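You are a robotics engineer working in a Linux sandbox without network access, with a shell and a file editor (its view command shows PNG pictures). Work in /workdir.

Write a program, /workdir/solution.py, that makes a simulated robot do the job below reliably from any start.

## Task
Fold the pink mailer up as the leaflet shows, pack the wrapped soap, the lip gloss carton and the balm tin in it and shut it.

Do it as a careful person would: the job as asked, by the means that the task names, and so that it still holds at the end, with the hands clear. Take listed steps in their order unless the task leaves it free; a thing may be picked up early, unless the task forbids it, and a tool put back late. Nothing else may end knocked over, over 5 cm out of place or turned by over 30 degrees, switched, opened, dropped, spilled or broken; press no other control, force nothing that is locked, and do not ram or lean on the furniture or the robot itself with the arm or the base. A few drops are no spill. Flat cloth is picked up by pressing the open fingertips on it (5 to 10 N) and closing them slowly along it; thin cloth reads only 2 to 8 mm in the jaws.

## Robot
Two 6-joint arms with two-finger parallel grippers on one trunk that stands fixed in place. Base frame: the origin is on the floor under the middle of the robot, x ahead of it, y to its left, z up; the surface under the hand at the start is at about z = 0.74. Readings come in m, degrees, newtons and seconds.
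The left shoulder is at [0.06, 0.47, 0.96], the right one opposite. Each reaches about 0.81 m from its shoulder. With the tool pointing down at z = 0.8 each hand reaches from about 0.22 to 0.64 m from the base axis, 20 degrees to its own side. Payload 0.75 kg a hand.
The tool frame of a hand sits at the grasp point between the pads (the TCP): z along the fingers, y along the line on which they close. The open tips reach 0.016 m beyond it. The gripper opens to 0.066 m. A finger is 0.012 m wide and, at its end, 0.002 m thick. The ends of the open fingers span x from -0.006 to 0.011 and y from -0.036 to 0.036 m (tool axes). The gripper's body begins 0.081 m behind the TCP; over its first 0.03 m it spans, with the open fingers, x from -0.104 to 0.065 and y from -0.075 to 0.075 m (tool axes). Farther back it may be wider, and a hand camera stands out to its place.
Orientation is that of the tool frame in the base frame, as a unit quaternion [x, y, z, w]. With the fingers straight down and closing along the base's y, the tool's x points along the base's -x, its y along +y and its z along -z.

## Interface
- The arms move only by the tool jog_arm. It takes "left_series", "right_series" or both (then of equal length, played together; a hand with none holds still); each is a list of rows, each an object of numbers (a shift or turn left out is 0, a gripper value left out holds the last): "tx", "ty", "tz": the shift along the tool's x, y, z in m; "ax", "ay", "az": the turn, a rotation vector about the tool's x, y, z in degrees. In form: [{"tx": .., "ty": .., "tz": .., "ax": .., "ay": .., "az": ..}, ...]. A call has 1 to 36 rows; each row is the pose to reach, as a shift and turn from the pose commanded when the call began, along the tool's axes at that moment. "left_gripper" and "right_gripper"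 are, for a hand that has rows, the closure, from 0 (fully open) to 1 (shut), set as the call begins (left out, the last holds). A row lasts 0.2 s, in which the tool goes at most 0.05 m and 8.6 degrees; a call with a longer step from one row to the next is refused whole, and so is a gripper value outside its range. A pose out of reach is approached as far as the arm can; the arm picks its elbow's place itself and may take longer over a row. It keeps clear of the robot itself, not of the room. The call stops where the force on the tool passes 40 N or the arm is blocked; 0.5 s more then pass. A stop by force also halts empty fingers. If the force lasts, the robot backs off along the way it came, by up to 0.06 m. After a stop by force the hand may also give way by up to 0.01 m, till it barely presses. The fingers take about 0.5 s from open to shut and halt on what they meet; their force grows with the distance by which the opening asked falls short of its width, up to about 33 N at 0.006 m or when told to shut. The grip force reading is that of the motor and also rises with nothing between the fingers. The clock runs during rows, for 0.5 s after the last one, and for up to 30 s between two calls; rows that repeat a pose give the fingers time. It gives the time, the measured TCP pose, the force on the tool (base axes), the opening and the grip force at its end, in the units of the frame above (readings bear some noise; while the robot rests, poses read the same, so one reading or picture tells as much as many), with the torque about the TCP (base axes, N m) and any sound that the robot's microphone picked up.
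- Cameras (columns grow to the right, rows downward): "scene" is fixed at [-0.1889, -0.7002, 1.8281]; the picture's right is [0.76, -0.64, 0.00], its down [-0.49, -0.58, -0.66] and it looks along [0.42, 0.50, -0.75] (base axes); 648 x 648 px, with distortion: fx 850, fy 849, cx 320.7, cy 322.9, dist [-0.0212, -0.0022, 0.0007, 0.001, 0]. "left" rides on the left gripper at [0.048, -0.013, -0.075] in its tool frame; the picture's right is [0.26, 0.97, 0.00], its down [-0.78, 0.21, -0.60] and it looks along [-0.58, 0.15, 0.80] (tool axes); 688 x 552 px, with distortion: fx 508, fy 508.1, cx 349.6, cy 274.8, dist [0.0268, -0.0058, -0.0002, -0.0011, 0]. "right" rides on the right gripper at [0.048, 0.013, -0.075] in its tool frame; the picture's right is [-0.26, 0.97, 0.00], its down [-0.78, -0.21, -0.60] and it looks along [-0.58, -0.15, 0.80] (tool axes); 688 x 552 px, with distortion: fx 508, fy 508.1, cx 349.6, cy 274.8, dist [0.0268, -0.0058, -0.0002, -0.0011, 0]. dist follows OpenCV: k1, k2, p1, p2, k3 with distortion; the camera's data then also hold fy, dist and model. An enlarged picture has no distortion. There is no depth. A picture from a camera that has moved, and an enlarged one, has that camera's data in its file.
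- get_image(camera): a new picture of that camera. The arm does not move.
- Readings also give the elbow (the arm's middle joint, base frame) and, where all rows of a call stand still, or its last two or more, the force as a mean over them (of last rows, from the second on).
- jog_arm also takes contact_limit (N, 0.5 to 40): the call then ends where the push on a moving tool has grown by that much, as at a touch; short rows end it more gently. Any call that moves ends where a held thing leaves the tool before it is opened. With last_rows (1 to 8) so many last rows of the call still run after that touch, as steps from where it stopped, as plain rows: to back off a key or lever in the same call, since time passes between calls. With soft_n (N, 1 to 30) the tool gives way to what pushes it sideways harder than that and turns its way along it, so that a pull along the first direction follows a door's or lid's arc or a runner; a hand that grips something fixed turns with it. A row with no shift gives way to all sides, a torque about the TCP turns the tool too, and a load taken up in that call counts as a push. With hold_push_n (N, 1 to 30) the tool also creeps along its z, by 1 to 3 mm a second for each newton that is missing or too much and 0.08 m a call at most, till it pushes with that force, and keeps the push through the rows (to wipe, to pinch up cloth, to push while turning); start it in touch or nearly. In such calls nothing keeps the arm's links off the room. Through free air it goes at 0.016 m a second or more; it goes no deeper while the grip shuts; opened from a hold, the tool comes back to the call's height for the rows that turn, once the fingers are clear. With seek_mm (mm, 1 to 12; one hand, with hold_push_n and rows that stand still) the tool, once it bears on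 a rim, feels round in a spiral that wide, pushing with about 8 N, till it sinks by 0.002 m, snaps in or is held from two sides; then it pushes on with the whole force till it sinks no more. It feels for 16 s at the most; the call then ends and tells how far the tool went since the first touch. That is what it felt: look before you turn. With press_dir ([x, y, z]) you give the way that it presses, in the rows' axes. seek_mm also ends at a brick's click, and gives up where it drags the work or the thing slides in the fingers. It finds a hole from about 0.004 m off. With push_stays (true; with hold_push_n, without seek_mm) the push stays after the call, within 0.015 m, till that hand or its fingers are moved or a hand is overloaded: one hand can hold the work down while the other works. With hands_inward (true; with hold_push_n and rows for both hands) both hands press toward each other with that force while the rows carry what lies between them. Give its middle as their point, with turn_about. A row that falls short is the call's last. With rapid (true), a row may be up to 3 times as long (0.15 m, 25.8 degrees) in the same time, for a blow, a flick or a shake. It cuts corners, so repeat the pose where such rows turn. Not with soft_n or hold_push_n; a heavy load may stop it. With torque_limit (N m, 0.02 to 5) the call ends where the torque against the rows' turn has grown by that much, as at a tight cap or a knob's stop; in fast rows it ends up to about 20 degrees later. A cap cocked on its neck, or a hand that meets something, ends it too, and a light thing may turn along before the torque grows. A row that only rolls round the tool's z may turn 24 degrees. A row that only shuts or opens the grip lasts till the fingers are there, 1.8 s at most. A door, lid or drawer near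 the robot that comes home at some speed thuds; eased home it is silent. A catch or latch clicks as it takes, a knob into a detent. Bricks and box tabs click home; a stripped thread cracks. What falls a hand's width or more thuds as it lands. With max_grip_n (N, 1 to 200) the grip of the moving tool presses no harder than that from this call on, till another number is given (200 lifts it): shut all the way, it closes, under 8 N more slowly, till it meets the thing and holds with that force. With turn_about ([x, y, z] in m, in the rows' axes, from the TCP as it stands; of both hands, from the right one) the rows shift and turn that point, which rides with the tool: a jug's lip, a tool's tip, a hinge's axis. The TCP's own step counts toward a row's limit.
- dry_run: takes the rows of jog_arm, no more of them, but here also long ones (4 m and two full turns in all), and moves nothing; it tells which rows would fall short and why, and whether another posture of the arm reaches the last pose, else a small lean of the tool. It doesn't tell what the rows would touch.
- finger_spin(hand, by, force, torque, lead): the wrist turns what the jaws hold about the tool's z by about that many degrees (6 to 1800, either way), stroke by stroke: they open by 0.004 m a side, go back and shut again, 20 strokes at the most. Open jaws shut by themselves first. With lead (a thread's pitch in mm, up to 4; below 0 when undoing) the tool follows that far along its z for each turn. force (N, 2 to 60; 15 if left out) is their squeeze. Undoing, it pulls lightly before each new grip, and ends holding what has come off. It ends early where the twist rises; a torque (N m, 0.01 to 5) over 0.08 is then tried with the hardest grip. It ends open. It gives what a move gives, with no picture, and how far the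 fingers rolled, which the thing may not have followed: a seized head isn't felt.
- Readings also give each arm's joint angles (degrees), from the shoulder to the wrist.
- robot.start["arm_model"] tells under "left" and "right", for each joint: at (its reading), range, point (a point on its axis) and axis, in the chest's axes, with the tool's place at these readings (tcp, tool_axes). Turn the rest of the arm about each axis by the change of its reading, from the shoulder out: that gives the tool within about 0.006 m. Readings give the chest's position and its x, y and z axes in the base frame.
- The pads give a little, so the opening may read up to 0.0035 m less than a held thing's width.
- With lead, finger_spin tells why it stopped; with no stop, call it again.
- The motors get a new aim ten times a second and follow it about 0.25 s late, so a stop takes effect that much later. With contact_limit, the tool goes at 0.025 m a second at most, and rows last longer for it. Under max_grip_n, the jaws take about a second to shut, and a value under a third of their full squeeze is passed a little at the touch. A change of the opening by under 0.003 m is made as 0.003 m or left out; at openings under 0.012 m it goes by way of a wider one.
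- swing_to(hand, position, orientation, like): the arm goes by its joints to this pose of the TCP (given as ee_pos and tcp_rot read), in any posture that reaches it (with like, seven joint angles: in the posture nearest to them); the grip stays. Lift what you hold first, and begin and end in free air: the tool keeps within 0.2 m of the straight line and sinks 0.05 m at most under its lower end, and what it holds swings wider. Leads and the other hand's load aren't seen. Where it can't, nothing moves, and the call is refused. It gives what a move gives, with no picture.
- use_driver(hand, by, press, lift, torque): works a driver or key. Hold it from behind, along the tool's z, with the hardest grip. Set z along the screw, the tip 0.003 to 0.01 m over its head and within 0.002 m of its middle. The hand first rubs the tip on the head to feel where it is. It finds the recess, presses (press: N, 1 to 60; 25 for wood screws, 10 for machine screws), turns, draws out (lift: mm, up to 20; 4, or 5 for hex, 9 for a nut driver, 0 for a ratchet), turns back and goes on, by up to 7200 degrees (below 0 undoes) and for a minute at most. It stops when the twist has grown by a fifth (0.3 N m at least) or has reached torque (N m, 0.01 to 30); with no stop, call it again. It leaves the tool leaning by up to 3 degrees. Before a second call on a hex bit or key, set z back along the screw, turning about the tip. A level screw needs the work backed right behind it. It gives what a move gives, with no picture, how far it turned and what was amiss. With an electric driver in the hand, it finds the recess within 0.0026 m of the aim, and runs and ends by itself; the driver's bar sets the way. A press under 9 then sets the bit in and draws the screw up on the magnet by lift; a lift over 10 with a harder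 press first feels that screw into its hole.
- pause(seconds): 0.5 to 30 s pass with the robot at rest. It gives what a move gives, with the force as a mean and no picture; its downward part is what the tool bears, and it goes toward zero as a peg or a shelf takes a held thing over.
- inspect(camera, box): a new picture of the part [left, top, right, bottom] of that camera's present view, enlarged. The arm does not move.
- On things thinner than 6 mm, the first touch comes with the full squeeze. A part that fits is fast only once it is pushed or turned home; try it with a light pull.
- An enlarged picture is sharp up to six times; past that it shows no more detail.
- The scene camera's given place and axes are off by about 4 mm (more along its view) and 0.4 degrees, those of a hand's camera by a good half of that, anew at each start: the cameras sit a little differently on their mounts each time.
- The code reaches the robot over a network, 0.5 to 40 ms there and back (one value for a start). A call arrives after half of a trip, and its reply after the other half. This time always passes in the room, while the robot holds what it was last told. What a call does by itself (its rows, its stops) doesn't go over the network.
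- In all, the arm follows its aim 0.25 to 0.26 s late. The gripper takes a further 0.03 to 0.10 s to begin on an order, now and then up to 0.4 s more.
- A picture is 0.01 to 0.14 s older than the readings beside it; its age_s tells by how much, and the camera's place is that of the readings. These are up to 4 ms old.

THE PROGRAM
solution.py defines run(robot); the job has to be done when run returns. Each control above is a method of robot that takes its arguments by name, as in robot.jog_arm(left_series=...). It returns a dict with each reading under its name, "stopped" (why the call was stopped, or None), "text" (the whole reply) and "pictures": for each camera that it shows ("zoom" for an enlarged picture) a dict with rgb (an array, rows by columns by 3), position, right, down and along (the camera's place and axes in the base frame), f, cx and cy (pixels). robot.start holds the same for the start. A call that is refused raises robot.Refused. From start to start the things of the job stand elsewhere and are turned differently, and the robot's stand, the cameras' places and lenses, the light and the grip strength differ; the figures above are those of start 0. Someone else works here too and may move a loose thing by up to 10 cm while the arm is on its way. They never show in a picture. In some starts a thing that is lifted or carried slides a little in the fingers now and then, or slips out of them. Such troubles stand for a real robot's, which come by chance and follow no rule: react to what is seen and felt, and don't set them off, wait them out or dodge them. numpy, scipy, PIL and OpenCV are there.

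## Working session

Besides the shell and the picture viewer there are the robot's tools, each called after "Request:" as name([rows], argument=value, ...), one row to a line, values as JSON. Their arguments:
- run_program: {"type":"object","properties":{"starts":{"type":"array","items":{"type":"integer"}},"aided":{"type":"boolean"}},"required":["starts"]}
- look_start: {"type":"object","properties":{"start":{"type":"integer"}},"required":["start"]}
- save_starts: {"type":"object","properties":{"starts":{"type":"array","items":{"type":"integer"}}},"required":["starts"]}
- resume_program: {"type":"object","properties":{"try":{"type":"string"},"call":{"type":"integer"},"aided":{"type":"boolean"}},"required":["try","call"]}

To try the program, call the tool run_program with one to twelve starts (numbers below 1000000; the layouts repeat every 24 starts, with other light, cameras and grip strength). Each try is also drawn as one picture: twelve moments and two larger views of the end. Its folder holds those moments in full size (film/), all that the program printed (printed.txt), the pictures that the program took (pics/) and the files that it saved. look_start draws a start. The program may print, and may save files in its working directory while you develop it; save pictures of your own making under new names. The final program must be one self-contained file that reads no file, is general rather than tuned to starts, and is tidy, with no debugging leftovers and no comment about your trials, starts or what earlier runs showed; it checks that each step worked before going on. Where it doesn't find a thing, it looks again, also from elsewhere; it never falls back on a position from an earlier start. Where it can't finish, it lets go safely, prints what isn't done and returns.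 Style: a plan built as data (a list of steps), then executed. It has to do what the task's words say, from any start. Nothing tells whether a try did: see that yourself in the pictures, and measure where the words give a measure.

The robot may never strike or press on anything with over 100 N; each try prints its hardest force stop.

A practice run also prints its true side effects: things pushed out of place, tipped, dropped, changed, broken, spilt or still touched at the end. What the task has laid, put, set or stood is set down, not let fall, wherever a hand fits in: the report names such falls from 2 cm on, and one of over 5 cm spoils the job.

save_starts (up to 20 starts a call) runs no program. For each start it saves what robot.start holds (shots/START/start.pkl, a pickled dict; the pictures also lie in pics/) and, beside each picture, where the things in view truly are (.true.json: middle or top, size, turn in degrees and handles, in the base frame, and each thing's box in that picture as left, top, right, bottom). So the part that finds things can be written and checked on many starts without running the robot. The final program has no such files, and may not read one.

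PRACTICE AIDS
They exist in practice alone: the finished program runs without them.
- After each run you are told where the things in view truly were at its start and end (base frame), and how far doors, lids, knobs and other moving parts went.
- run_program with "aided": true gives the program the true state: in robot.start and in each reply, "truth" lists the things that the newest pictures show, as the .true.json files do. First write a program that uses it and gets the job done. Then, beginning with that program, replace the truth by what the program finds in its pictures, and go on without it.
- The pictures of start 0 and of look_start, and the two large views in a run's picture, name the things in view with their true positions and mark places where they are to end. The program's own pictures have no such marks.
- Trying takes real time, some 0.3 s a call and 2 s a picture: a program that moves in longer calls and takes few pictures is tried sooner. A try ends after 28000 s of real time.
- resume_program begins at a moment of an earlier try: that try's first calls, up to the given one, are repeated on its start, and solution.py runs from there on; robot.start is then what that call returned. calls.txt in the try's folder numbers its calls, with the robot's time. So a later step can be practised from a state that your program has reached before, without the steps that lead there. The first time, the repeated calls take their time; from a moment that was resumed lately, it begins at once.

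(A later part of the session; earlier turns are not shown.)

```bash
cd /workdir; cat src/10_geometry.py src/20_arm.py
```

```text
import cv2
import numpy as np
from scipy import ndimage
from scipy.optimize import least_squares
from scipy.spatial.transform import Rotation

# Lengths are in metres and angles in degrees unless a name says otherwise.
MM = 0.001
TABLE = 0.74
HANDS = ("left", "right")
EX, EY, EZ = np.eye(3)


class Trouble(Exception):
    """A step that could not be done."""


# ---------------------------------------------------------------- geometry

def unit(v):
    v = np.asarray(v, float)
    return v / np.linalg.norm(v)


def turn(axis, degrees):
    return cv2.Rodrigues(np.asarray(axis, float) * np.radians(degrees))[0]


def pose(R, p=(0, 0, 0)):
    T = np.eye(4)
    T[:3, :3], T[:3, 3] = R, p
    return T


def shift(x=0.0, y=0.0, z=0.0):
    return pose(np.eye(3), (x, y, z))


def flat(x, y, yaw, z=0.0):
    return pose(turn(EZ, yaw), (x, y, z))


def yaw_of(T):
    return np.degrees(np.arctan2(T[1, 0], T[0, 0]))


def inv(T):
    return pose(T[:3, :3].T, -T[:3, :3].T @ T[:3, 3])


def apply(T, points):
    return np.asarray(points, float) @ T[:3, :3].T + T[:3, 3]


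def twist(x):
    """The pose of a shift (m) and a rotation vector (radians)."""
    return pose(cv2.Rodrigues(np.array(x[3:6], float))[0], x[:3])


def rotvec(R):
    return Rotation.from_matrix(R[:3, :3]).as_rotvec()


def apart(A, B):
    """Distance and angle between two poses."""
    cosine = (np.trace(A[:3, :3].T @ B[:3, :3]) - 1) / 2
    return np.linalg.norm(A[:3, 3] - B[:3, 3]), np.degrees(np.arccos(np.clip(cosine, -1, 1)))


def blend(A, B, s):
    R = A[:3, :3] @ cv2.Rodrigues(rotvec(A[:3, :3].T @ B[:3, :3]) * s)[0]
    return pose(R, A[:3, 3] * (1 - s) + B[:3, 3] * s)


def wrap(degrees, period=360):
    return (degrees + period / 2) % period - period / 2


def soften(r):
    """Residuals under a Cauchy loss."""
    return np.sign(r) * np.sqrt(np.log1p(r * r))


def facing(heading, tilt, roll=0.0):
    """Tool axes: fingers tilted from straight down toward a heading, then rolled.

    With no roll the jaws close along a level line and the camera is underneath."""
    return turn(EZ, heading) @ turn(EY, 180 - tilt) @ turn(EZ, roll)


# ---------------------------------------------------------------- one arm

UPPER_ARM, FOREARM, WRIST_TO_TCP, ELBOW_BEND = 0.3059, 0.3, 0.1997, 11.23
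JOINT_LOW = np.array([-172, -100, 16, -165, -100, -162.0])
JOINT_HIGH = np.array([172, 67.5, 172, 165, 122, 162.0])
JOINT_FRICTION = np.array([0.15, 0.57, 0.4, 0.13, 0.25, 0.1])    # degrees of lag
JOINT_DRAG = np.array([0.0, 0.09, 0.0, 0.0, 0.0, 0.0])           # more lag, per N m of weight
JOINT_SAG = np.array([0.0, 0.215, 0.12, 0.4, 0.4, 0.0])          # degrees per N m of weight
JOINT_GIVE = np.array([0.4, 0.19, 0.15, 0.6, 0.6, 2.0])          # degrees per N m of push
FULL_OPENING = 0.066
TIP_X, TIP_Z = 0.0032, 0.0159


def tip(finger=0, opening=FULL_OPENING):
    """The end of a finger (-1 or 1 along the tool's y; 0 is between them), in tool axes."""
    return np.array([TIP_X, finger * opening / 2, TIP_Z])


class Arm:
    """Kinematics of an arm, with what has been learnt of its offsets and friction."""

    push = np.zeros(3)                     # the force that the fingertips are to press with

    def __init__(self, name):
        self.name = name
        self.sense = -1 if name == "left" else 1
        self.shoulder = np.array([0.06, -0.47 * self.sense, 0.96])
        self.offset = np.zeros(6)          # true joint angles less their readings
        self.camera = np.eye(4)            # the camera's true pose in the tool frame
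        self.bias = np.zeros((2, 6))       # lag that the model misses, going down and up
        self.lead = np.zeros(6)            # the way that each joint was last driven
        self.joints = self.aim = self.command = None
        self.opening = FULL_OPENING

    def chain(self, q):
        """The joints' axes, points on them and the tool's pose."""
        R1 = turn(EZ, self.sense * q[0])
        elbow = self.shoulder + R1 @ turn(EY, q[1] + ELBOW_BEND)[:, 2] * UPPER_ARM
        R2 = R1 @ turn(EY, q[1] + q[2])
        wrist = elbow + R2[:, 2] * FOREARM
        R3 = R2 @ turn(EZ, self.sense * q[3])
        R = R3 @ turn(EY, q[4]) @ turn(EZ, self.sense * q[5])
        axes = np.array([self.sense * EZ, R1[:, 1], R1[:, 1],
                         self.sense * R2[:, 2], R3[:, 1], self.sense * R[:, 2]])
        points = np.array([self.shoulder, self.shoulder, elbow, wrist, wrist, wrist])
        return axes, points, pose(R, wrist + R[:, 2] * WRIST_TO_TCP)

    def tool(self, q=None):
        return self.chain(self.joints if q is None else q)[2]

    def jacobian(self, q):
        """Shift of the TCP for a degree of each joint."""
        axes, points, T = self.chain(q)
        return np.cross(axes, T[:3, 3] - points).T * np.radians(1)

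    def solve(self, T):
        """Joint angles for a tool pose, or None where it is out of reach."""
        w = T[:3, 3] - WRIST_TO_TCP * T[:3, 2] - self.shoulder
        d = np.linalg.norm(w)
        if not 0.05 < d < UPPER_ARM + FOREARM:
            return None
        heading = np.degrees(np.arctan2(w[1], w[0]))
        bend = np.degrees(np.arccos((d * d - UPPER_ARM ** 2 - FOREARM ** 2) / (2 * UPPER_ARM * FOREARM)))
        lean = np.degrees(np.arctan2(np.hypot(w[0], w[1]), w[2])
                          - np.arccos((d * d + UPPER_ARM ** 2 - FOREARM ** 2) / (2 * UPPER_ARM * d)))
        R = (turn(EZ, heading) @ turn(EY, lean + bend)).T @ T[:3, :3]
        roll, pitch, spin = np.degrees([np.arctan2(R[1, 2], R[0, 2]), np.arccos(np.clip(R[2, 2], -1, 1)),
                                        np.arctan2(R[2, 1], -R[2, 0])])
        return np.array([self.sense * heading, lean - ELBOW_BEND, bend + ELBOW_BEND,
                         self.sense * roll, pitch, self.sense * spin])

    def margin(self, T):
        """Degrees that a pose leaves to the joints' limits and to a straight wrist."""
        q = self.solve(T)
        if q is None:
            return -90.0
        q = q - self.offset
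        return min((q - JOINT_LOW).min(), (JOINT_HIGH - q).min(), q[4] - 8)

    def weight_torque(self, q):
        axes, points, T = self.chain(q)
        masses = ((0.79, 0.3 * points[1] + 0.7 * points[2], 1), (0.73, (points[2] + points[3]) / 2, 2),
                  (0.115, points[3] + 0.04 * T[:3, 2], 4), (0.6, apply(T, (-0.015, 0, -0.1)), 5))
        torque = np.zeros(6)
        for mass, centre, last in masses:
            lever = centre - points[:last + 1]
            torque[:last + 1] += 9.81 * mass * (lever[:, 0] * axes[:last + 1, 1] - lever[:, 1] * axes[:last + 1, 0])
        return torque

    def order(self, q, lead):
        """The pose to command for the joints to come to rest at q when driven the ways of lead."""
        up = (lead + 1) / 2
        weight = self.weight_torque(q)
        lag = JOINT_SAG * weight - (JOINT_FRICTION + JOINT_DRAG * abs(weight)) * lead
        lag += self.bias[0] * (1 - up) + self.bias[1] * up - JOINT_GIVE * np.degrees(self.jacobian(q).T @ self.push)
        return self.tool(q - self.offset - lag)

    def read(self, reply):
        """Take the joints from a reply, refined by the finer reading of the TCP."""
        q = np.array(reply[self.name + "_joint angles"], float)[[0, 1, 3, 4, 5, 6]]
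        J = self.jacobian(q)
        miss = np.array(reply[self.name + "_ee_pos"]) - self.tool(q)[:3, 3]
        q += J.T @ np.linalg.solve(J @ J.T + np.eye(3) * (0.12 * MM / 0.05) ** 2, miss)
        self.joints = q + self.offset
        self.opening = reply[self.name + "_opening"]

    def rest(self):
        """The robot holds the arm where it is read."""
        self.command = self.tool(self.joints - self.offset)
        self.aim, self.lead, self.push = self.joints.copy(), np.zeros(6), np.zeros(3)

    def learn(self, moved):
        """Take up the lag seen after a move through free air."""
        for j in np.flatnonzero((abs(self.lead) > 0.99) & moved):
            self.bias[int(self.lead[j] > 0), j] += np.clip(0.85 * (self.joints[j] - self.aim[j]), -0.5, 0.5)
        self.bias = np.clip(self.bias, -0.8, 0.8)


# ---------------------------------------------------------------- both arms

class Rig:
    """Moves both arms along paths of true tool poses."""

    def __init__(self, robot):
        self.robot = robot
        self.arms = {name: Arm(name) for name in HANDS}
        self.note(robot.start)
        for arm in self.arms.values():
            arm.rest()
            arm.camera = inv(arm.command) @ camera_pose(robot.start["pictures"][arm.name])

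    def note(self, reply):
        self.reply = reply
        for arm in self.arms.values():
            arm.read(reply)

    def anchor(self, names=HANDS):
        """Make the commanded poses known."""
        for arm in (self.arms[name] for name in names):
            self.note(self.robot.swing_to(
                hand=arm.name, position=arm.command[:3, 3].tolist(),
                orientation=Rotation.from_matrix(arm.command[:3, :3]).as_quat().tolist()))

    def picture(self, camera):
        return self.robot.get_image(camera=camera)["pictures"][camera]

    def send(self, orders, jaws, **options):
        """Play commanded poses; tell whether they ran to their end."""
        count = len(next(iter(orders.values())))
        for first in range(0, count, 36):
            call = dict(options)
            for name, poses in orders.items():
                steps = [inv(self.arms[name].command) @ T for T in poses[first:first + 36]]
                call[name + "_series"] = [
                    dict(zip(("tx", "ty", "tz", "ax", "ay", "az"), [*S[:3, 3].tolist(), *np.degrees(rotvec(S)).tolist()]))
                    for S in steps]
                if name in jaws:
                    call[name + "_gripper"] = float(np.clip(1 - jaws[name] / FULL_OPENING, 0, 1))
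            self.note(self.robot.jog_arm(**call))
            if self.reply["stopped"] and "commanded pose is now the measured" in self.reply["stopped"]:
                self.recover(HANDS)
                return False
            for name, poses in orders.items():
                self.arms[name].command = poses[first:first + 36][-1]
            if "out of reach" in self.reply["text"]:
                self.recover(orders)
                return False
        return True

    def recover(self, names):
        """After a stop, take up from where the hands are."""
        for arm in (self.arms[name] for name in names):
            arm.rest()
            arm.command = arm.order(arm.aim, arm.lead)
        try:
            self.anchor(names)
        except self.robot.Refused:
            for name in names:
                self.arms[name].rest()

    def play(self, tracks, jaws=None, pushes=None, wait=0, free=False, **options):
        """Follow rows of true joint angles, leading each joint by its friction."""
        jaws, pushes = jaws or {}, pushes or {}
        arms = [self.arms[name] for name in set(tracks) | set(jaws)]
        count = max([len(rows) for rows in tracks.values()] + [1])
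        before = {arm.name: arm.joints.copy() for arm in arms}
        orders = {arm.name: [arm.command] for arm in arms}
        for k in range(count):
            goals, leads = {}, {}
            for arm in arms:
                rows = tracks.get(arm.name, [arm.aim])
                goals[arm] = rows[min(k, len(rows) - 1)]
                leads[arm] = np.clip(arm.lead + (goals[arm] - arm.aim) / 0.04, -1, 1)
            if any(abs(leads[arm] - arm.lead)[1:3].max() > 1 for arm in arms):
                self.extend(orders, {arm.name: arm.order(arm.aim, leads[arm]) for arm in arms})
            for arm in arms:
                arm.bias *= np.exp(-abs(goals[arm] - arm.aim) / 25)
                arm.aim, arm.lead = goals[arm], leads[arm]
                arm.push = pushes[arm.name][k] if arm.name in pushes else arm.push
            self.extend(orders, {arm.name: arm.order(arm.aim, arm.lead) for arm in arms})
        done = self.send({name: poses[1:] + poses[-1:] * wait for name, poses in orders.items()}, jaws, **options)
        if done and free:
            for arm in arms:
                arm.learn(abs(arm.joints - before[arm.name]) > 0.15)
        return done

    @staticmethod
    def extend(orders, poses):
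        """Add one pose for each hand, in as many rows as the longest step needs."""
        gaps = [apart(orders[name][-1], T) for name, T in poses.items()]
        count = int(max(max(d / 0.047, a / 8.0) for d, a in gaps)) + 1
        for name, T in poses.items():
            last = orders[name][-1]
            orders[name] += [blend(last, T, (k + 1) / count) for k in range(count)]

    def reach(self, name, T):
        q = self.arms[name].solve(T)
        if q is None:
            raise Trouble(f"a pose is out of the {name} hand's reach")
        return q

    def line(self, ways, speed=0.05, forces=None, **options):
        """Go straight through the poses given for each hand, pushing with the forces given for them."""
        ways = {name: [way] if isinstance(way, np.ndarray) else list(way) for name, way in ways.items()}
        at = {name: self.arms[name].tool(self.arms[name].aim) for name in ways}
        tracks, pushes = {name: [] for name in ways}, {name: [self.arms[name].push] for name in forces or {}}
        for k in range(max(map(len, ways.values()))):
            to = {name: way[min(k, len(way) - 1)] for name, way in ways.items()}
            longest = max(max(d, a * 0.0015) for d, a in (apart(at[name], to[name]) for name in ways))
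            count = int(longest / (0.2 * speed) + 0.8) or 1
            for name in ways:
                tracks[name] += [self.reach(name, blend(at[name], to[name], (i + 1) / count)) for i in range(count)]
            for name, rows in pushes.items():
                rows += list(np.linspace(rows[-1], forces[name][k], count + 1)[1:])
            at = to
        return self.play(tracks, pushes={name: rows[1:] for name, rows in pushes.items()}, **options)

    def glide(self, ways, **options):
        """Go through the poses given for each hand by turning the joints evenly."""
        ways = {name: [way] if isinstance(way, np.ndarray) else list(way) for name, way in ways.items()}
        at = {name: self.arms[name].aim for name in ways}
        tracks = {name: [] for name in ways}
        legs = max(map(len, ways.values()))
        for k in range(legs):
            to = {name: self.reach(name, way[min(k, len(way) - 1)]) for name, way in ways.items()}
            count = int(max((abs(to[name] - at[name]) / (3.5, 3.5, 4.5, 6, 6, 7)).max() for name in ways)) + 1
            shares = list((np.arange(count) + 1) / count)
            if k == legs - 1:
                shares[-1:] = [1 - 0.4 / count, 1 - 0.1 / count, 1]
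            for name in ways:
                tracks[name] += [at[name] + (to[name] - at[name]) * s for s in shares]
            at = to
        return self.play(tracks, **{"free": True, **options})

    def settle(self, *names, within=0.6 * MM):
        """Correct hands that stand in free air until they are where they were sent."""
        for _ in range(4):
            orders = {}
            for arm in (self.arms[name] for name in names):
                miss, J = arm.aim - arm.joints, arm.jacobian(arm.aim)
                if np.linalg.norm(J @ miss) > within:
                    wrong = np.linalg.norm(J, axis=0) * abs(miss) > within / 3
                    arm.lead[wrong] = np.sign(miss[wrong])
                    orders[arm.name] = wrong
            if not orders:
                return
            self.play({name: [self.arms[name].aim] for name in orders})
            for name, wrong in orders.items():
                self.arms[name].learn(wrong)

    def press(self, forces):
        """Have hands that touch something press down on it from where they are."""
        orders = {}
        for name, force in forces.items():
            arm = self.arms[name]
            first, start = arm.push, arm.tool(arm.aim)
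            start[2, 3] = arm.tool()[2, 3]
            arm.aim, orders[name] = self.reach(name, start), []
            for share in (0.25, 0.5, 0.75, 1, 1):
                arm.push = first * (1 - share) - EZ * force * share
                orders[name].append(arm.order(arm.aim, arm.lead))
        return self.send(orders, {})

    def jaws(self, openings, wait=3, **options):
        return self.play({}, jaws=openings, wait=wait, **options)
```

```bash
cd /workdir; cat src/45_mailer.py src/50_survey.py src/55_job.py src/60_steps.py
```

```text
# ---------------------------------------------------------------- the mailer's panels

def both_halves(half):
    return half + [(-u, v) for u, v in half[::-1] if u]


def panel_table():
    """For each panel: its parent, a point of its crease, the way out from it, and its outline (mm, laid flat)."""
    table = {
        "floor": (None, (0, 0), (0, 0), both_halves([(94, -59.5), (94, 59.5)])),
        "front wall": ("floor", (0, -59.5), (0, -1),
                       both_halves([(0, -111), (6, -113), (9.5, -117), (11, -122), (90.6, -122), (90.6, -59.5)])),
        "back wall": ("floor", (0, 59.5), (0, 1), both_halves([(90.6, 59.5), (90.6, 122.5), (82, 122.5)])),
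        "lid": ("back wall", (0, 122.5), (0, 1), both_halves([(82, 122.5), (82, 230), (82, 237), (77.4, 237)])),
        "tuck flap": ("lid", (0, 237), (0, 1), both_halves(
            [(77.4, 237), (77.4, 273), (75.4, 281.6), (70.4, 288.8), (63.6, 293), (57, 294)]))}
    ear = [(90.6, 62.4), (141.4, 62.4), (145, 66.4), (145, 104.6), (120, 118.3), (90.6, 120.3)]
    for side, sense in (("left", -1), ("right", 1)):
        for name, parent, crease, outline in (
                ("front ear", "front wall", 90.6, [(u, -v) for u, v in ear[::-1]]),
                ("back ear", "back wall", 90.6, ear),
                ("outer wall", "floor", 94, [(94, -60.5), (157, -60.5), (157, -56.4), (157, 56.4), (157, 60.5), (94, 60.5)]),
                ("wall top", side + " outer wall", 157, [(157, -56.4), (164, -56.1), (164, 56.1), (157, 56.4)]),
                ("inner wall", side + " wall top", 164, [
                    (164, -56.1), (224.4, -53.2), (224.4, -42), (227.5, -40), (227.5, -22), (224.4, -20), (224.4, 20),
                    (227.5, 22), (227.5, 40), (224.4, 42), (224.4, 53.2), (164, 56.1)]),
                ("lid wing", "lid", 82, [(82, 125), (91, 126.6), (100, 131), (108.4, 137), (116.4, 144.6), (124.4, 154.4),
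                                         (130.4, 162.6), (136, 173), (136, 211.6), (82, 230)])):
            table[f"{side} {name}"] = (parent, (sense * crease, 0), (sense, 0), [(sense * u, v) for u, v in outline[::sense]])
    return {name: (parent, np.array([*point, 1.5]) * MM, np.array([*out, 0.0]), np.array(outline) * MM)
            for name, (parent, point, out, outline) in table.items()}


PANELS = panel_table()


def panel_poses(angles):
    """For each panel, the pose that takes it from the flat blank to its folded place."""
    poses = {}
    for name, (parent, point, out, _) in PANELS.items():
        if parent is None:
            poses[name] = np.eye(4)
        else:
            R = turn(np.cross(out, EZ), angles.get(name, 0.0))
            poses[name] = poses[parent] @ pose(R, point - R @ point)
    return poses
# ---------------------------------------------------------------- getting to know the place

def parked(name):
    return pose(facing(0, 0), (0.32, 0.47 if name == "left" else -0.42, 1.0))


def survey_poses(arm, blank):
    """Poses of varied wrist angles from which a hand's camera sees the flat blank."""
    poses = []
    for swing, tilt, roll, u, v in ((-35, 35, -80, 0.08, 0.04), (-30, 20, -30, 0.02, -0.02), (0, 5, 10, 0.08, 0.1),
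                                    (25, 40, 20, 0.04, 0.06), (35, 30, 80, 0.1, 0.02), (0, 35, 110, 0.06, 0.05)):
        target = apply(blank, (arm.sense * u, v, 0))
        bearing = np.degrees(np.arctan2(*(target - arm.shoulder)[1::-1]))
        options = []
        for more_tilt in (0, 10, 20, 30):
            for share in (1, 0.7, 0.4):
                R = facing(bearing + arm.sense * swing * share, tilt + more_tilt, arm.sense * roll * share)
                sight = R @ arm.camera[:3, 2]
                for distance in (0.22, 0.28, 0.36, 0.45):
                    T = pose(R, target - distance * sight - R @ arm.camera[:3, 3])
                    body = apply(T, [(0, 0, 0.016), (0, 0.08, -0.08), (0, -0.08, -0.08), (-0.11, 0, -0.1), (0.07, 0, -0.08)])
                    if arm.margin(T) > 8 and body[:, 2].min() > TABLE + 0.07 and body[:, 0].max() < 0.58 and \
                            (body[body[:, 0] < 0.23, 2] > 0.9).all():
                        options.append((more_tilt / 10 + 4 * (1 - share) + distance * 10, T))
        if options:
            poses.append(min(options, key=lambda option: option[0])[1])
    return poses


def survey(rig):
    """Find the flat blank and calibrate both arms and their cameras on it."""
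    rig.anchor()
    rig.glide({name: parked(name) for name in HANDS})
    scene = rig.picture("scene")
    blank, share = find_blank(scene)
    if share < 0.2:
        raise Trouble("the flat mailer was not found")
    views = []
    for name, arm in rig.arms.items():
        pictures, error = [], np.eye(4)
        for T in survey_poses(arm, blank):
            rig.glide({name: T})
            picture = rig.picture(name)
            seen, match = fit_blank(picture, inv(arm.tool() @ arm.camera) @ blank)
            pictures.append(picture)
            if len(match[0]) > 60:
                views.append((arm, arm.joints - arm.offset, seen, match))
        arm.camera = fit_mount(pictures, arm.camera)
        rig.glide({name: parked(name)})
    blank, offsets, spread = calibrate(rig.arms, views, blank)
    for name, arm in rig.arms.items():
        change = offsets[name] - arm.offset
        arm.offset, arm.aim, arm.joints = offsets[name], arm.aim + change, arm.joints + change
    return blank, scene, views, spread


# ---------------------------------------------------------------- poses at the mailer
# From here on, places on the mailer are given in mm in its own frame.

def between(x, table):
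    """A row of a table, interpolated at x in its first column."""
    table = np.array(table, float)
    return [np.interp(x, table[:, 0], column) for column in table.T[1:]]


def tip_corners(finger, opening):
    return np.array([(x, side * (opening / 2 + y), TIP_Z) for x in (-0.0016, 0.008) for y in (0, 0.0025)
                     for side in ((finger,) if finger else (-1, 1))])


def fingertip(point, R, finger=0, opening=0.0, toward=-EZ):
    """The tool pose in which a fingertip, coming in the given direction, just touches a point."""
    corners = tip_corners(finger, opening * MM)
    middle = corners.mean(0)
    return pose(R, np.array(point) * MM - R @ middle - toward * ((corners - middle) @ R.T @ toward).max())


def pushing(panel, angles, spot, R, finger=0, opening=0.0, gap=0.0):
    """The tool pose with a fingertip on a panel's outer face, and the way that it pushes."""
    T = panel_poses(angles)[panel]
    return fingertip(apply(T, np.array([*spot, -gap]) * MM) / MM, R, finger, opening, T[:3, 2]), T[:3, 2]


def pinching(panel, angles, along, height, roll, lean=0.0):
    """The tool pose with a panel between the jaws, their tips at a height above its crease."""
    _, point, out, _ = PANELS[panel]
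    R = turn(EZ, lean) @ facing(np.degrees(np.arctan2(-out[1], -out[0])), 90, roll)
    tips = point + (out * height + abs(out[[1, 0, 2]]) * along) * MM
    return panel_poses(angles)[panel] @ pose(R, tips - R @ tip(0))


def rocked(degrees):
    """The mailer's pose when it is tipped back about the crease of its back wall."""
    R, point = turn(EX, -degrees), np.array([0, 0.0595, 0])
    return pose(R, point - R @ point)


def up(mm):
    return shift(z=mm * MM)


def back(T, mm):
    """A tool pose drawn back along the fingers."""
    return T @ shift(z=-mm * MM)


class Job:
    """The rig, what is known of the mailer, and moves given in the mailer's frame."""

    def __init__(self, rig):
        self.rig = rig
        self.box = None
        self.angles = {name: 0.0 for name in PANELS if name != "floor"}

    def at(self, hand):
        arm = self.rig.arms[hand]
        return inv(self.box) @ arm.tool(arm.aim)

    def bearing(self, hand, u=0, v=0):
        """The heading from a hand's shoulder to a place."""
        way = apply(self.box, (u * MM, v * MM, 0)) - self.rig.arms[hand].shoulder
        return np.degrees(np.arctan2(way[1], way[0])) - yaw_of(self.box)

    def glide(self, hand, *poses, opening=None, **options):
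        jaws = {} if opening is None else {hand: opening * MM}
        return self.rig.glide({hand: [self.box @ T for T in poses]}, jaws=jaws, **options)

    def line(self, hand, *poses, forces=None, opening=None, **options):
        jaws = {} if opening is None else {hand: opening * MM}
        if forces is not None:
            forces = {hand: np.broadcast_to(forces, (len(poses), 3)) @ self.box[:3, :3].T}
        return self.rig.line({hand: [self.box @ T for T in poses]}, forces=forces, jaws=jaws, **options)

    def jaws(self, hand, opening, **options):
        return self.rig.jaws({hand: opening * MM}, **options)

    def push_through(self, hand, contacts, force, speed=0.07):
        """Follow contacts (a pose and the way that it pushes), allowing for the card's force."""
        return self.line(hand, *[T for T, _ in contacts], forces=[way * force for _, way in contacts], speed=speed)

    def hold_down(self, hand, spot, R, force):
        """Pin the mailer to the table with shut fingers."""
        self.glide(hand, fingertip((*spot, 100), R), fingertip((*spot, 40), R), opening=0)
        self.line(hand, fingertip((*spot, 9), R), free=True)
        self.line(hand, fingertip((*spot, -1), R), speed=0.02)
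        self.rig.press({hand: force})

    def let_up(self, hand, height=100):
        self.line(hand, up(4) @ self.at(hand), up(height) @ self.at(hand), forces=np.zeros(3), speed=0.12)

    def park(self, hand):
        self.rig.glide({hand: parked(hand)})

    def wait(self, seconds):
        self.rig.note(self.rig.robot.pause(seconds=seconds))
# ---------------------------------------------------------------- the steps

SETTING_TIME = 9                           # seconds that a crease is held to make it stay
SIDE_STATION = flat(0.38, 0.24, -95, TABLE)
SENSE = {"left": -1, "right": 1}
OTHER = {"left": "right", "right": "left"}


def raise_front_wall(job):
    rock = job.angles["back wall"]

    def grip(angle, rock=0.0, height=30):
        return rocked(rock) @ pinching("front wall", {"front wall": angle}, 25, height, 90, 5)
    job.glide("left", up(200) @ job.at("left"), up(50) @ grip(0, rock, 110), grip(0, rock, 90), opening=66)
    job.line("left", grip(0, rock))
    job.jaws("left", 0)
    job.line("left", *[grip(60 * s, rock * (1 - s)) for s in np.linspace(0, 1, 7)[1:]],
             *[grip(angle) for angle in np.linspace(60, 140, 9)[1:]], forces=-3 * EZ, speed=0.07)
    job.note("over")
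    job.wait(SETTING_TIME)
    job.line("left", *[grip(angle) for angle in (128, 116, 104, 92, 84)], forces=np.zeros(3), speed=0.07)
    job.jaws("left", 40)
    job.angles["front wall"] = 82
    job.line("left", grip(84, height=130), speed=0.1)


def raise_back_wall(job):
    def contact(angle, gap=0.0):
        heading, tilt, u, v = between(angle, [(35, -58, 88, -45, 215), (90, -58, 65, 15, 175), (118, -58, 40, 25, 160),
                                              (132, -58, 22, 25, 125), (140, -58, 12, 25, 108)])
        return pushing("lid", {"back wall": angle, "lid": 3 * (v > 122)}, (u, v), facing(heading, tilt, -90), gap=gap)
    first = job.angles["back wall"]
    job.hold_down("right", (148, 10), facing(job.bearing("right", 148, 10) + 25, 45), 24)
    job.glide("left", up(150) @ back(contact(first, 20)[0], 140), back(contact(first, 20)[0], 120), contact(first, 15)[0], opening=0)
    job.push_through("left", [contact(angle) for angle in np.linspace(first, 140, 15)], 5)
    job.note(140)
    job.push_through("left", [contact(142)], 12)
    job.note(142)
    job.wait(SETTING_TIME)
    job.push_through("left", [contact(angle) for angle in np.linspace(140, 70, 8)], 1)
    job.angles["back wall"] = 86
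    job.let_up("right")
    job.park("right")
    job.glide("left", up(200) @ back(job.at("left"), 40), fingertip((-60, -60, 280), facing(0, 0, -90)))


def front_grip(job, hand, height=25, lean=0.0, along=0.0):
    """The pose in which a hand holds the front wall from above."""
    options = [pinching("front wall", {"front wall": 90}, along, height, roll, lean) for roll in (90, -90)]
    return max(options, key=lambda T: job.rig.arms[hand].margin(job.box @ T))


def turn_mailer(job, station):
    grip = pinching("front wall", job.angles, 0, 25, 90)
    job.glide("left", back(grip, 90), opening=40)
    job.line("left", grip)
    job.jaws("left", 0)
    way = [up(8) @ blend(job.box, station, s) for s in np.linspace(0, 1, 7)] + [station]
    job.rig.line({"left": [T @ grip for T in way]}, speed=0.08)
    job.box = station
    job.jaws("left", 40)
    job.line("left", back(grip, 110), speed=0.1)


PLAN = [
    (raise_front_wall,),
    (raise_back_wall,),
    (turn_mailer, SIDE_STATION),
]
```

```bash
cd /workdir; cat dev/harness.py dev/mk.sh dev/lib.py dev/coll.py dev/dry.py
```

```text
# ------------------------------------------------ development harness
import pickle, json, os, copy
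np.set_printoptions(suppress=True, linewidth=200, precision=1)
class Spy:
    def __init__(s, robot, n=0):
        s._r=robot; s.n=n; s.start=robot.start; s.Refused=robot.Refused; s.T={}; s.log=[]; s._take(robot.start)
    def _take(s,r):
        s.now={t['name']:t for t in r.get('truth',[])}; s.T.update(s.now)
    def __getattr__(s,k):
        f=getattr(s._r,k)
        def g(**kw):
            s.n+=1
            r=f(**kw); s._take(r)
            if r.get('stopped'): P('STOP',s.n,r['stopped'][:90])
            odd=[l[:260] for l in r.get('text','').split('\n') if not l.startswith(('time_s','left_','right_','chest','left joints','right joints','taken','truth','stopped','stops so far'))]
            if odd and k!='inspect': P('NOTE',s.n,odd)
            return r
        return g
LOG=open('log.txt','w')
def P(*a,out=True):
    if out: print(*a)
    print(*a,file=LOG,flush=True)
def short(n): return ''.join(w[0] if w not in('wing','top','tuck') else w[:2] for w in n.replace('pink mailer ','').split())
def true_angles(spy): return {short(n):v['now'] for n,v in spy.now.items() if 'now' in v}
def show(spy,tag='',out=True):
    m=spy.now.get('pink mailer')
    P(f'#{spy.n}',tag,(m['centre'],m['yaw'],m['tilt']) if m else None,' '.join(f"{n}={v:.0f}" for n,v in sorted(true_angles(spy).items()) if abs(v)>0.9),out=out)
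def true_box(spy):
    t=spy.now; m=t['pink mailer']
    loc={'right outer wall':(0.094,0),'left outer wall':(-0.094,0),'front wall':(0,-0.0595),'back wall':(0,0.0595)}
    A=[(0,0)];Bp=[m['centre'][:2]]
    for k,v in loc.items():
        if 'pink mailer '+k in t: A.append(v);Bp.append(t['pink mailer '+k]['pivot'][:2])
    A=np.array(A);Bp=np.array(Bp);a=A-A.mean(0);b=Bp-Bp.mean(0)
    yaw=np.degrees(np.arctan2((a[:,0]*b[:,1]-a[:,1]*b[:,0]).sum(),(a*b).sum())) if len(A)>3 else m['yaw']
    return flat(*(Bp.mean(0)-turn(EZ,yaw)[:2,:2]@A.mean(0)),yaw,0.74)
def save(name,spy,obj):
    rig=obj if isinstance(obj,Rig) else obj.rig
    r=rig.robot; rig.robot=None; rep=rig.reply; rig.reply={k:v for k,v in rep.items() if k!='pictures'}
    def plain(o):
        if isinstance(o,(Rig,Arm)) or type(o).__name__ in('Job','Mailer'): return ('OBJ',type(o).__name__,{k:plain(v) for k,v in o.__dict__.items()})
        if isinstance(o,dict): return {k:plain(v) for k,v in o.items()}
        return o
    pickle.dump((spy.n,plain(obj)),open(f'ck_{name}.pkl','wb')); rig.robot=r; rig.reply=rep
    P('CK',name,spy.n)
def load(path,robot=None):
    n,o=pickle.load(open('/workdir/runs/'+path,'rb'))
    def build(o):
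        if isinstance(o,tuple) and len(o)==3 and isinstance(o[0],str) and o[0]=='OBJ':
            x=object.__new__(globals()[o[1]]); x.__dict__.update({k:build(v) for k,v in o[2].items()}); return x
        if isinstance(o,dict): return {k:build(v) for k,v in o.items()}
        return o
    o=build(o)
    if robot is None: return o
    spy=Spy(robot,n); (o if isinstance(o,Rig) else o.rig).robot=spy
    return spy,o
def miss(rig,h):
    a=rig.arms[h]; return (a.tool()[:3,3]-a.tool(a.aim)[:3,3])*1000
def put(R,p,point):
    return pose(R,np.asarray(p,float)-R@point)
def relook(rig,h,B,spans=(50,35,20,10,5,3)):
    a=rig.arms[h]; pic=rig.picture(h); cam=a.tool()@a.camera
    seen,match=fit_blank(pic,inv(cam)@B,slack=(0.003,0.01),spans=spans)
    N=cam@seen; e=inv(B)@N; P('relook',len(match[0]),e[:3,3]*1000,np.degrees(rotvec(e)))
    return N
def low_finger(R,d):
    return 1 if (R[:,1]@np.asarray(d,float))>0 else -1
def lowest(R,finger,opening):
    pts=np.array([(x,s*(opening/2+y),TIP_Z) for x in(-0.0016,0.008) for y in(0,0.0025) for s in((finger,) if finger else(-1,1))])
    z=pts@R[2]; return pts[z<z.min()+0.0004].mean(0)
def hp(B,u,v,z,heading,tilt,roll=0,point=None,opening=0):
    R=facing(heading,tilt,roll)
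    if point is None: point=lowest(R,0,opening)
    return B@put(R,np.array([u,v,z])*MM,point)
def bearing(rig,h,B,u,v):
    p=apply(B,(u*MM,v*MM,0))-rig.arms[h].shoulder; return np.degrees(np.arctan2(p[1],p[0]))-yaw_of(B)
def where(rig,h,B,point=None):
    a=rig.arms[h]; T=inv(B)@a.tool()
    return apply(T,lowest(T[:3,:3],0,a.opening) if point is None else point)*1000
def pinch_lift(spy,rig,B,edge,out,name,press,force,gap=4,pre=-2.2,angles=(30,),h='left',speed=0.03,verbose=True):
    L=rig.arms[h]; d=np.array([np.cos(np.radians(out)),np.sin(np.radians(out)),0]); edge=np.array([*edge,0])*MM; gap*=MM
    def Hr(roll,a,z,op):
        R=facing(out,a,roll); return B@put(R,edge+d*(gap-0.066)+(0,0,z),tip(low_finger(R,-d),op))
    roll=max((90,-90),key=lambda r:min(L.margin(Hr(r,0,0,.066)),L.margin(Hr(r,angles[-1],0,.066)))-0.01*abs(L.solve(Hr(r,0,0,.066))[5]))
    H=lambda *a:Hr(roll,*a)
    def tips():
        T=inv(B)@L.tool(); s=low_finger(T[:3,:3],-d)
        return [np.array([(p-edge)@d,p[2]])*1000 for p in (apply(T,tip(s,L.opening)),apply(T,tip(-s,L.opening)))]
    def st(a):
        if verbose: P(a,*tips(),rig.reply[h+'_ft_force'][2],L.opening,rig.reply[h+'_grasp_force'],true_angles(spy).get(name))
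    rig.glide({h:H(pre,0.04,0.066)},jaws={h:0.066}); B=relook(rig,h,B); rig.line({h:H(pre,0.008,0.066)},free=True); rig.settle(h); B=relook(rig,h,B,(10,5,3))
    z=0.003-press*MM
    rig.line({h:H(pre,z,0.066)},speed=0.012); st('down')
    op=0.066-gap-0.001
    rig.line({h:H(pre,z,op)},speed=0.012,jaws={h:0},wait=2,max_grip_n=force); st('pinch')
    for a in angles:
        rig.line({h:H(a,z,op)},speed=speed); st(a)
        if rig.reply[h+'_grasp_force']<0.8: break
    rig.line({h:H(a,z,0.066)},jaws={h:0.066},wait=1,max_grip_n=200)
    rig.line({h:H(a,0.06,0.066)}); show(spy,'up')
    return B
def fingers(rig,h,B):
    a=rig.arms[h]; T=inv(B)@a.tool(); return [apply(T,tip(s,a.opening))*1000 for s in(-1,1)]
def best_roll(rig,h,make,rolls=(90,-90)):
    a=rig.arms[h]
    def sc(r):
        Ts=make(r); Ts=[Ts] if isinstance(Ts,np.ndarray) else Ts
        m=min(a.margin(T) for T in Ts); return min(m,25)-(0.01*abs(a.solve(Ts[0])[5]) if m>-90 else 0)
    return max(rolls,key=sc)
def pinch2(spy,rig,B,edge,out,name,press=12,force=5,gap=4,pre=-2.0,angles=(10,20,30),h='left',speed=0.03,verbose=True,look=True):
    L=rig.arms[h]; d=np.array([np.cos(np.radians(out)),np.sin(np.radians(out)),0]); edge=np.array([*edge,0])*MM; gap*=MM
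    def Hr(roll,a,z,op):
        R=facing(out,a,roll); return B@put(R,edge+d*(gap-0.066)+(0,0,z),tip(low_finger(R,-d),op))
    roll=best_roll(rig,h,lambda r:[Hr(r,0,0,.066),Hr(r,angles[-1],0,.066)])
    H=lambda *a:Hr(roll,*a)
    def tips():
        T=inv(B)@L.tool(); s=low_finger(T[:3,:3],-d)
        return [np.array([(p-edge)@d,p[2]])*1000 for p in (apply(T,tip(s,L.opening)),apply(T,tip(-s,L.opening)))]
    def st(a):
        if verbose: P(a,*tips(),rig.reply[h+'_ft_force'][2],L.opening,rig.reply[h+'_grasp_force'],true_angles(spy).get(name),spy.now['pink mailer']['centre'][:2])
    rig.glide({h:H(pre,0.04,0.066)},jaws={h:0.066})
    if look: B=relook(rig,h,B)
    rig.line({h:H(pre,0.008,0.066)},free=True); rig.settle(h)
    if look: B=relook(rig,h,B,(10,5,3))
    rig.line({h:H(pre,0.001,0.066)},speed=0.012); z=tips()[0][1]*MM; rig.press({h:press}); st('down')
    op=0.066-gap-0.001
    rig.line({h:H(pre,z,op)},speed=0.012,jaws={h:0},wait=2,max_grip_n=force); st('pinch')
    for a in angles:
        rig.line({h:H(a,z,op)},speed=speed); st(a)
        if rig.reply[h+'_grasp_force']<0.8: break
    L.push=np.zeros(3)
    rig.line({h:H(a,z+0.002,0.066)},jaws={h:0.066},wait=1,max_grip_n=200)
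    rig.line({h:H(a,0.06,0.066)}); show(spy,'up')
    return B
def sp(B,u,v,z,heading,tilt,roll,opening=0.066):
    """lowest point of the lower finger at u,v,z"""
    R=facing(heading,tilt,roll); f=1 if R[2,1]<0 else -1
    return B@put(R,np.array([u,v,z])*MM,tip(f,opening)+(0,f*0.0025*(tilt>5),0))
def spw(rig,h,B):
    a=rig.arms[h]; T=inv(B)@a.tool(); f=1 if T[2,1]<0 else -1
    return apply(T,tip(f,a.opening)+(0,f*0.0025,0))*1000
def F(rig,h,B): return B[:3,:3].T@np.array(rig.reply[h+'_ft_force'])
def boxnow(spy,rig): return rig.C@true_box(spy)
def hold(rig,h,B,u,v,heading,tilt,roll,force,z=3):
    H=lambda z:hp(B,u,v,z,heading,tilt,roll)
    rig.glide({h:H(z+50)},jaws={h:0}); rig.line({h:H(z+6)},free=True); rig.line({h:H(z-4)},speed=0.02); rig.press({h:force})
def unhold(rig,h,up=0.06):
    a=rig.arms[h]; a.push=np.zeros(3); rig.line({h:shift(z=up)@a.tool(a.aim)})
def on_panel(B,name,angles,u,v,z=1.5):
    return B@panel_poses(angles)[name]@shift(u*MM,v*MM,z*MM)
def wallgrip(B,u,r,theta,roll,lean=0,dz=0):
    """tips r mm from the front hinge on the wall at angle theta; lean tilts the hand within the wall's plane (toward +u when positive)"""
    R=facing(90,90,roll)            # fingers along +v, jaws vertical
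    R=turn(EZ,lean)@R
    return shift(z=dz*MM)@B@panel_poses({'front wall':theta})['front wall']@put(R,np.array([u,-59.5-r,1.5])*MM,tip(0))
def edgegrip(B,name,angles,along,r,roll,lean=0,dz=0):
    """tips r mm from the panel's crease, fingers pointing at the crease"""
    _,point,out,_=PANELS[name]
    R=turn(EZ,lean)@facing(np.degrees(np.arctan2(-out[1],-out[0])),90,roll)
    return shift(z=dz*MM)@B@panel_poses(angles)[name]@put(R,point+out*r*MM+abs(out[[1,0,2]])*along*MM,tip(0))
def natural(rig,h,p,tilt,rolls=(0,),dh=0):
    """world tool axes heading along the arm's bearing"""
    a=rig.arms[h]; b=np.degrees(np.arctan2(*(np.asarray(p)-a.shoulder)[1::-1]))
    return facing(b+dh,tilt,rolls[0])
def drag(spy,rig,B,goal,spots={'left':(-118,90),'right':(125,0)},N=13):
    n=int(max(abs(wrap(yaw_of(goal)-yaw_of(B)))/20,np.linalg.norm(goal[:2,3]-B[:2,3])/0.08))+1
    Bs=[blend(B,goal,k/(n*4)) for k in range(n*4+1)]
    pts={h:[apply(b,np.array([*spots[h],3])*MM) for b in Bs] for h in HANDS}
    def H(h,p,dz=0):
        R=natural(rig,h,p,tilt[h]); return put(R,p+(0,0,dz*MM),lowest(R,0,0))
    tilt={}
    for h in HANDS:
        for t in (0,10,20,30,38,45,50):
            tilt[h]=t
            if min(rig.arms[h].margin(H(h,p,dz)) for p in pts[h] for dz in(0,50))>15: break
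    P('tilt',tilt)
    rig.glide({h:H(h,pts[h][0],50) for h in HANDS},jaws={h:0 for h in HANDS}); rig.line({h:H(h,pts[h][0],7) for h in HANDS},free=True)
    rig.line({h:H(h,pts[h][0],-4) for h in HANDS},speed=0.02)
    dz={h:where(rig,h,B)[2]-3 for h in HANDS}; rig.press({h:N for h in HANDS}); P('dz',dz)
    for k in range(n):
        for h in HANDS:
            d=pts[h][4*k+4]-pts[h][4*k]; rig.arms[h].push=-EZ*N+0.35*N*d/(np.linalg.norm(d)+0.004)
        rig.line({h:[H(h,p,dz[h]) for p in pts[h][4*k+1:4*k+5]] for h in HANDS},speed=0.04); show(spy,f"drag {miss(rig,'left')} {miss(rig,'right')} {F(rig,'left',B)} {F(rig,'right',B)}")
    for h in HANDS: rig.arms[h].push=np.zeros(3)
    rig.line({h:shift(z=0.07)@rig.arms[h].tool() for h in HANDS})
def tip_corners(finger,opening):
    return np.array([(x,s*(opening/2+y),TIP_Z) for x in(-0.0016,0.008) for y in(0,0.0025) for s in((finger,) if finger else(-1,1))])
def touching(B,panel,angles,spot,R,finger=0,opening=0.0,off=0):
    """tool pose with a fingertip on the outer face of a panel, and the way that it pushes"""
    T=panel_poses(angles)[panel]; n=T[:3,2]; p=apply(T,np.array([*spot,-off])*MM)
    c=tip_corners(finger,opening); mid=c.mean(0); lead=((c-mid)@R.T@n).max()
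    return B@put(R,p-n*lead,mid),B[:3,:3]@n
def lerp(x,table):
    t=np.array(table,float); return [np.interp(x,t[:,0],t[:,k]) for k in range(1,t.shape[1])]
def status(spy,rig,B,tag,h='left'):
    o='right' if h=='left' else 'left'
    show(spy,f"{tag} m{B[:3,:3].T@miss(rig,h)} op{rig.arms[h].opening*1000:.0f} F{F(rig,h,B).round()} o{B[:3,:3].T@miss(rig,o)}")
def rocked(B,a):
    """the mailer tipped back about its back crease"""
    p=np.array([0,0.0595,0]); R=turn(EX,-a); return B@pose(R,p-R@p)
LONG={short(n):n for n in PANELS}
def _note(job,tag):
    spy=job.rig.robot
    if spy is None: return
    s=' '.join(f"{h[0]}:m{(job.box[:3,:3].T@miss(job.rig,h)).round()} op{job.rig.arms[h].opening*1000:.0f}" for h in HANDS)
    m=spy.now.get('pink mailer'); e=''
    if m: d=inv(job.box)@job.rig.C@flat(*m['centre'][:2],m['yaw'],TABLE); e=f"box({d[0,3]*1000:.0f},{d[1,3]*1000:.0f},{yaw_of(d):.0f},z{m['centre'][2]*1000-741:.0f},t{m['tilt']})"
    old=getattr(spy,'told',{}); now=true_angles(spy); spy.told={**old,**now}
    P(f'#{spy.n}',tag,s.replace('. ',' ').replace('.]',']'),e,' '.join(f"{n}={v:.0f}" for n,v in sorted(now.items()) if abs(v-old.get(n,0))>0.9))
Job.note=_note
def true_look(job):
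    spy=job.rig.robot; spy.get_image(camera='scene')
    if spy.now.get('pink mailer',{}).get('tilt',9)<3: job.box=boxnow(spy,job.rig)
    for n,v in true_angles(spy).items(): job.angles[LONG[n]]=v
def run_steps(spy,job,first,last=99,look=true_look):
    for k,(f,*args) in list(enumerate(PLAN))[first:last]:
        f(job,*args); job.note(f'{k} {f.__name__} done')
        if look: look(job)
        save(str(k+1),spy,job)
#!/bin/bash
# usage: dev/mk.sh < experiment  -> solution.py
cd /workdir; cat src/[1-8]*.py dev/harness.py - > solution.py; python3 -m py_compile solution.py
import glob,os,sys
_src=''.join(open(f).read() for f in sorted(glob.glob('/workdir/src/[1-8]*.py')))
exec(compile(_src,'src','exec'))
import pickle,json
np.set_printoptions(suppress=True, linewidth=200, precision=1)
def load_pic(path):
    path=path.replace('.png','').replace('.json','')
    d=json.load(open(path+'.json')); d['rgb']=cv2.imread(path+'.png')[:,:,::-1].copy(); return d
def truth(n):
    out={}
    for f in glob.glob(f'/workdir/shots/{n}/pics/*.true.json'):
        for t in json.load(open(f))['things']: out[t['name']]=t
    return out
_h=open('/workdir/dev/harness.py').read().replace("LOG=open('log.txt','w')","LOG=open(os.devnull,'w')")
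exec(compile(_h,'harness','exec'))
exec(compile(open('/workdir/dev/coll.py').read(),'coll','exec'))
ARMS={h:Arm(h) for h in HANDS}
from scipy.optimize import nnls
from scipy.spatial import ConvexHull
def boxpts(x,y,z): return np.array([(a,b,c) for a in x for b in y for c in z],float)*MM
def hand_parts(opening):
    h=opening/2/MM; P={}
    for s in(-1,1):
        P[f'f{s}']=np.vstack([boxpts((-1.6,8.05),(s*h,s*(h+2.5)),(15.9,)),boxpts((-25,24),(s*(h+5.8),s*(h+27.5)),(-45,))])
        P[f'c{s}']=boxpts((-27,27),(s*(h+3),s*(h+28)),(-45,-75))
    P['rail']=boxpts((-20,22),(-77,77),(-70,-92))
    P['motor']=boxpts((-30,30),(-35,35),(-92,-200))
    P['cam']=boxpts((20,65),(-30,30),(-68,-105))
    P['stalk']=np.vstack([boxpts((-30,),(-20,20),(-100,-140)),boxpts((-70,),(-20,20),(-110,-140))])
    P['block']=np.vstack([boxpts((-62,),(-22,22),(-100,-135)),boxpts((-105,),(-22,22),(-83,-120))])
    return P
def dist(A,B):
    ca,cb=A.mean(0),B.mean(0)
    D=(A[:,None]-B[None]).reshape(-1,3)*1000
    w=3000; M=np.vstack([D.T,np.full(len(D),w)])
    x,_=nnls(M,np.array([0,0,0,w],float),maxiter=500)
    return np.linalg.norm(D.T@x/x.sum())
def hand_at(T,opening): return {k:apply(T,v) for k,v in hand_parts(opening).items()}
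def panels_at(B,angles):
    out={}
    for n,T in panel_poses(angles).items():
        o=PANELS[n][3]; o=o[ConvexHull(o).vertices]
        out[n]=apply(B@T,np.vstack([np.insert(o,2,0,1),np.insert(o,2,CARD,1)]))
    return out
def gaps(A,B,limit=30):
    out=[]
    for a,p in A.items():
        for b,q in B.items():
            if max((p.min(0)-q.max(0)).max(),(q.min(0)-p.max(0)).max())*1000>limit: continue
            d=dist(p,q)
            if d<limit: out.append((round(d,1),a,b))
    return sorted(out)
def draw(groups,eye,target,size=420,scale=1100,img=None):
    z=unit(np.array(target)-eye); x=unit(np.cross(z,EZ if abs(z[2])<0.999 else EY)); y=np.cross(z,x); R=np.array([x,y,z])
    im=np.full((size,size,3),235,np.uint8); zb=np.full((size,size),1e9,np.float32); gx,gy=np.meshgrid(np.arange(size),np.arange(size))
    for parts,col in groups:
        for p in parts.values():
            c=(p-target)@R.T; H=ConvexHull(c,qhull_options='QJ')
            for s,e in zip(H.simplices,H.equations):
                if e[2]>-1e-3: continue
                m=np.zeros((size,size),np.uint8); cv2.fillConvexPoly(m,np.round((c[s,:2]*scale+size/2)*16).astype(np.int32),1,shift=4); m=m>0
                d=-(e[3]+e[0]*(gx[m]-size/2)/scale+e[1]*(gy[m]-size/2)/scale)/e[2]; d=np.clip(d,c[s,2].min(),c[s,2].max())
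                k=d<zb[m]; ii=(gy[m][k],gx[m][k]); zb[ii]=d[k]; im[ii]=np.array(col)*(0.45+0.55*abs(e[:3]@unit((0.3,0.5,0.8))))
    return im
def views(groups,target,eyes=((0,0,1),(0,-1,0.001),(-0.6,-0.8,0.7)),**k):
    return np.hstack([draw(groups,np.array(target)+e,np.array(target),**k) for e in eyes])
PINK,BLUE,GREEN=(255,150,170),(90,130,255),(90,200,110)
import functools,itertools
@functools.lru_cache(None)
def hand_cloud(opening,step=0.006):
    pts=[];names=[]
    for n,p in hand_parts(opening).items():
        H=ConvexHull(p,qhull_options='QJ'); q=[]
        for s in H.simplices:
            a,b,c=p[s]; k=int(max(np.linalg.norm(a-b),np.linalg.norm(a-c),np.linalg.norm(b-c))/step)+1
            q+=[a+(b-a)*i/k+(c-a)*j/k for i in range(k+1) for j in range(k+1-i)]
        q=np.array(q); _,i=np.unique(np.round(q/(step*(0.6 if n[0]=='f' else 1.2))),axis=0,return_index=True); q=np.vstack([q[i],p])
        pts.append(q); names+=[n]*len(q)
    return np.vstack(pts),np.array(names)
_PL={n:ConvexHull(PANELS[n][3]).equations for n in PANELS}
def panel_gaps(pts,B,angles):
    out={}
    for n,T in panel_poses(angles).items():
        q=apply(inv(B@T),pts); e=_PL[n]
        d=np.maximum((q[:,:2]@e[:,:2].T+e[:,2]).max(1),0); out[n]=np.hypot(d,np.maximum(abs(q[:,2]-0.0015)-0.0015,0))
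    return out
def clear(T,opening,B,angles,tipfree=0.02,touch=(),finger=0):
    """least gap (mm) of the hand to panels, table and stand; points within tipfree of the tip are ignored for the touched panels"""
    c,names=hand_cloud(round(opening,4)); w=apply(T,c); near=(c[:,2]>TIP_Z-tipfree)&(c[:,1]*finger>=0); best=(99,'')
    for n,d in panel_gaps(w,B,angles).items():
        if n in touch or touch=='all': d=np.where(near,1,d)
        i=d.argmin(); best=min(best,(d[i]*1000,names[i]+'/'+short(n)))
    d=np.where(c[:,2]>TIP_Z-0.02,1,w[:,2]-TABLE); i=d.argmin(); best=min(best,(d[i]*1000,names[i]+'/table'))
    d=np.maximum(w[:,0]-0.18,w[:,2]-0.83); i=d.argmin(); best=min(best,(d[i]*1000,names[i]+'/stand'))
    return round(best[0],1),best[1]
def hands_gap(Ta,oa,Tb,ob):
    from scipy.spatial import cKDTree
    return round(cKDTree(apply(Ta,hand_cloud(round(oa,4))[0])).query(apply(Tb,hand_cloud(round(ob,4))[0]))[0].min()*1000)
exec(open('/workdir/dev/lib.py').read())
class DryRig(Rig):
    def __init__(s):
        s.robot=None; s.arms={h:Arm(h) for h in HANDS}; s.rows=0; s.quiet=False
        for a in s.arms.values(): a.aim=a.joints=a.solve(parked(a.name)); a.command=a.tool()
    def play(s,tracks,jaws=None,pushes=None,wait=0,free=False,**o):
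        job=s.job; import traceback
        fr=[f for f in traceback.extract_stack() if f.filename=='src' and f.name not in('line','glide','jaws','push_through','<listcomp>')]
        for h,v in (jaws or {}).items(): s.arms[h].opening=max(v,0.003) if v<0.003 else v
        n=max([len(r) for r in tracks.values()]+[1]); s.rows+=n+wait+3
        for h,rows in tracks.items():
            a=s.arms[h]; other=s.arms[OTHER[h]]; worst={}; m=(99,); hg=999
            for i,q in list(enumerate(rows))[::-1][::2]:
                T=a.tool(q); c,names=hand_cloud(round(a.opening,3)); w=apply(T,c); far=c[:,2]<TIP_Z-0.045
                for pn,d in panel_gaps(w,job.box,job.angles).items():
                    d=np.where(far|free,d,1); k=d.argmin()
                    if d[k]<0.006: worst[names[k]+'/'+short(pn)]=min(worst.get(names[k]+'/'+short(pn),(9,)),(d[k],i))
                for nm,d in (('table',np.where(far,w[:,2]-TABLE,1)),('stand',np.maximum(w[:,0]-0.18,w[:,2]-0.83)),('leaflet',np.maximum(0.62+(w[:,2]-TABLE)*0.2-w[:,0],w[:,2]-1.05)),('board',np.maximum(w[:,1]+0.017,w[:,2]-0.765))):
                    k=d.argmin()
                    if d[k]<0.008: worst[names[k]+'/'+nm]=min(worst.get(names[k]+'/'+nm,(9,)),(d[k],i))
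                mm=np.r_[q-JOINT_LOW,JOINT_HIGH-q,q[4]-8]; m=min(m,(mm.min(),int(mm.argmin())%6+1 if mm.argmin()<12 else 'S',i))
                hg=min(hg,hands_gap(T,a.opening,other.tool(tracks[other.name][min(i,len(tracks[other.name])-1)] if other.name in tracks else other.aim),other.opening))
            jump=abs(np.diff(np.vstack([a.aim]+list(rows)),axis=0)).max()
            if worst or m[0]<12 or hg<25 or jump>14:
                print(f"  {'>'.join(f.name for f in fr[-2:])}:{fr[-1].lineno-BASE} {h[0]} n{len(rows)} {'free' if free else ''}",f'margin {m[0]:.0f}(j{m[1]}@{m[2]})' if m[0]<12 else '',f'hands {hg}' if hg<25 else '',f'jump {jump:.0f}' if jump>14 else '',' '.join(f'{k}={v[0]*1000:.0f}@{v[1]}' for k,v in worst.items()))
            a.aim=a.joints=rows[-1]
        return True
    def press(s,f): return True
    def settle(s,*a,**k): pass
BASE=_src[:_src.index('# ---------------------------------------------------------------- the steps')].count('\n')
Job.wait=lambda s,t:None
def dry(box,angles,first,last=99,at={}):
    rig=DryRig(); job=Job(rig); rig.job=job; job.box=box; job.angles.update({LONG[k]:v for k,v in angles.items()})
    for h,T in at.items(): rig.arms[h].aim=rig.arms[h].joints=rig.arms[h].solve(box@T)
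    for k,(f,*args) in list(enumerate(PLAN))[first:last]:
        print(k,f.__name__,*[a for a in args if isinstance(a,str)]); f(job,*args)
    print('seconds',rig.rows*0.2); return job
```

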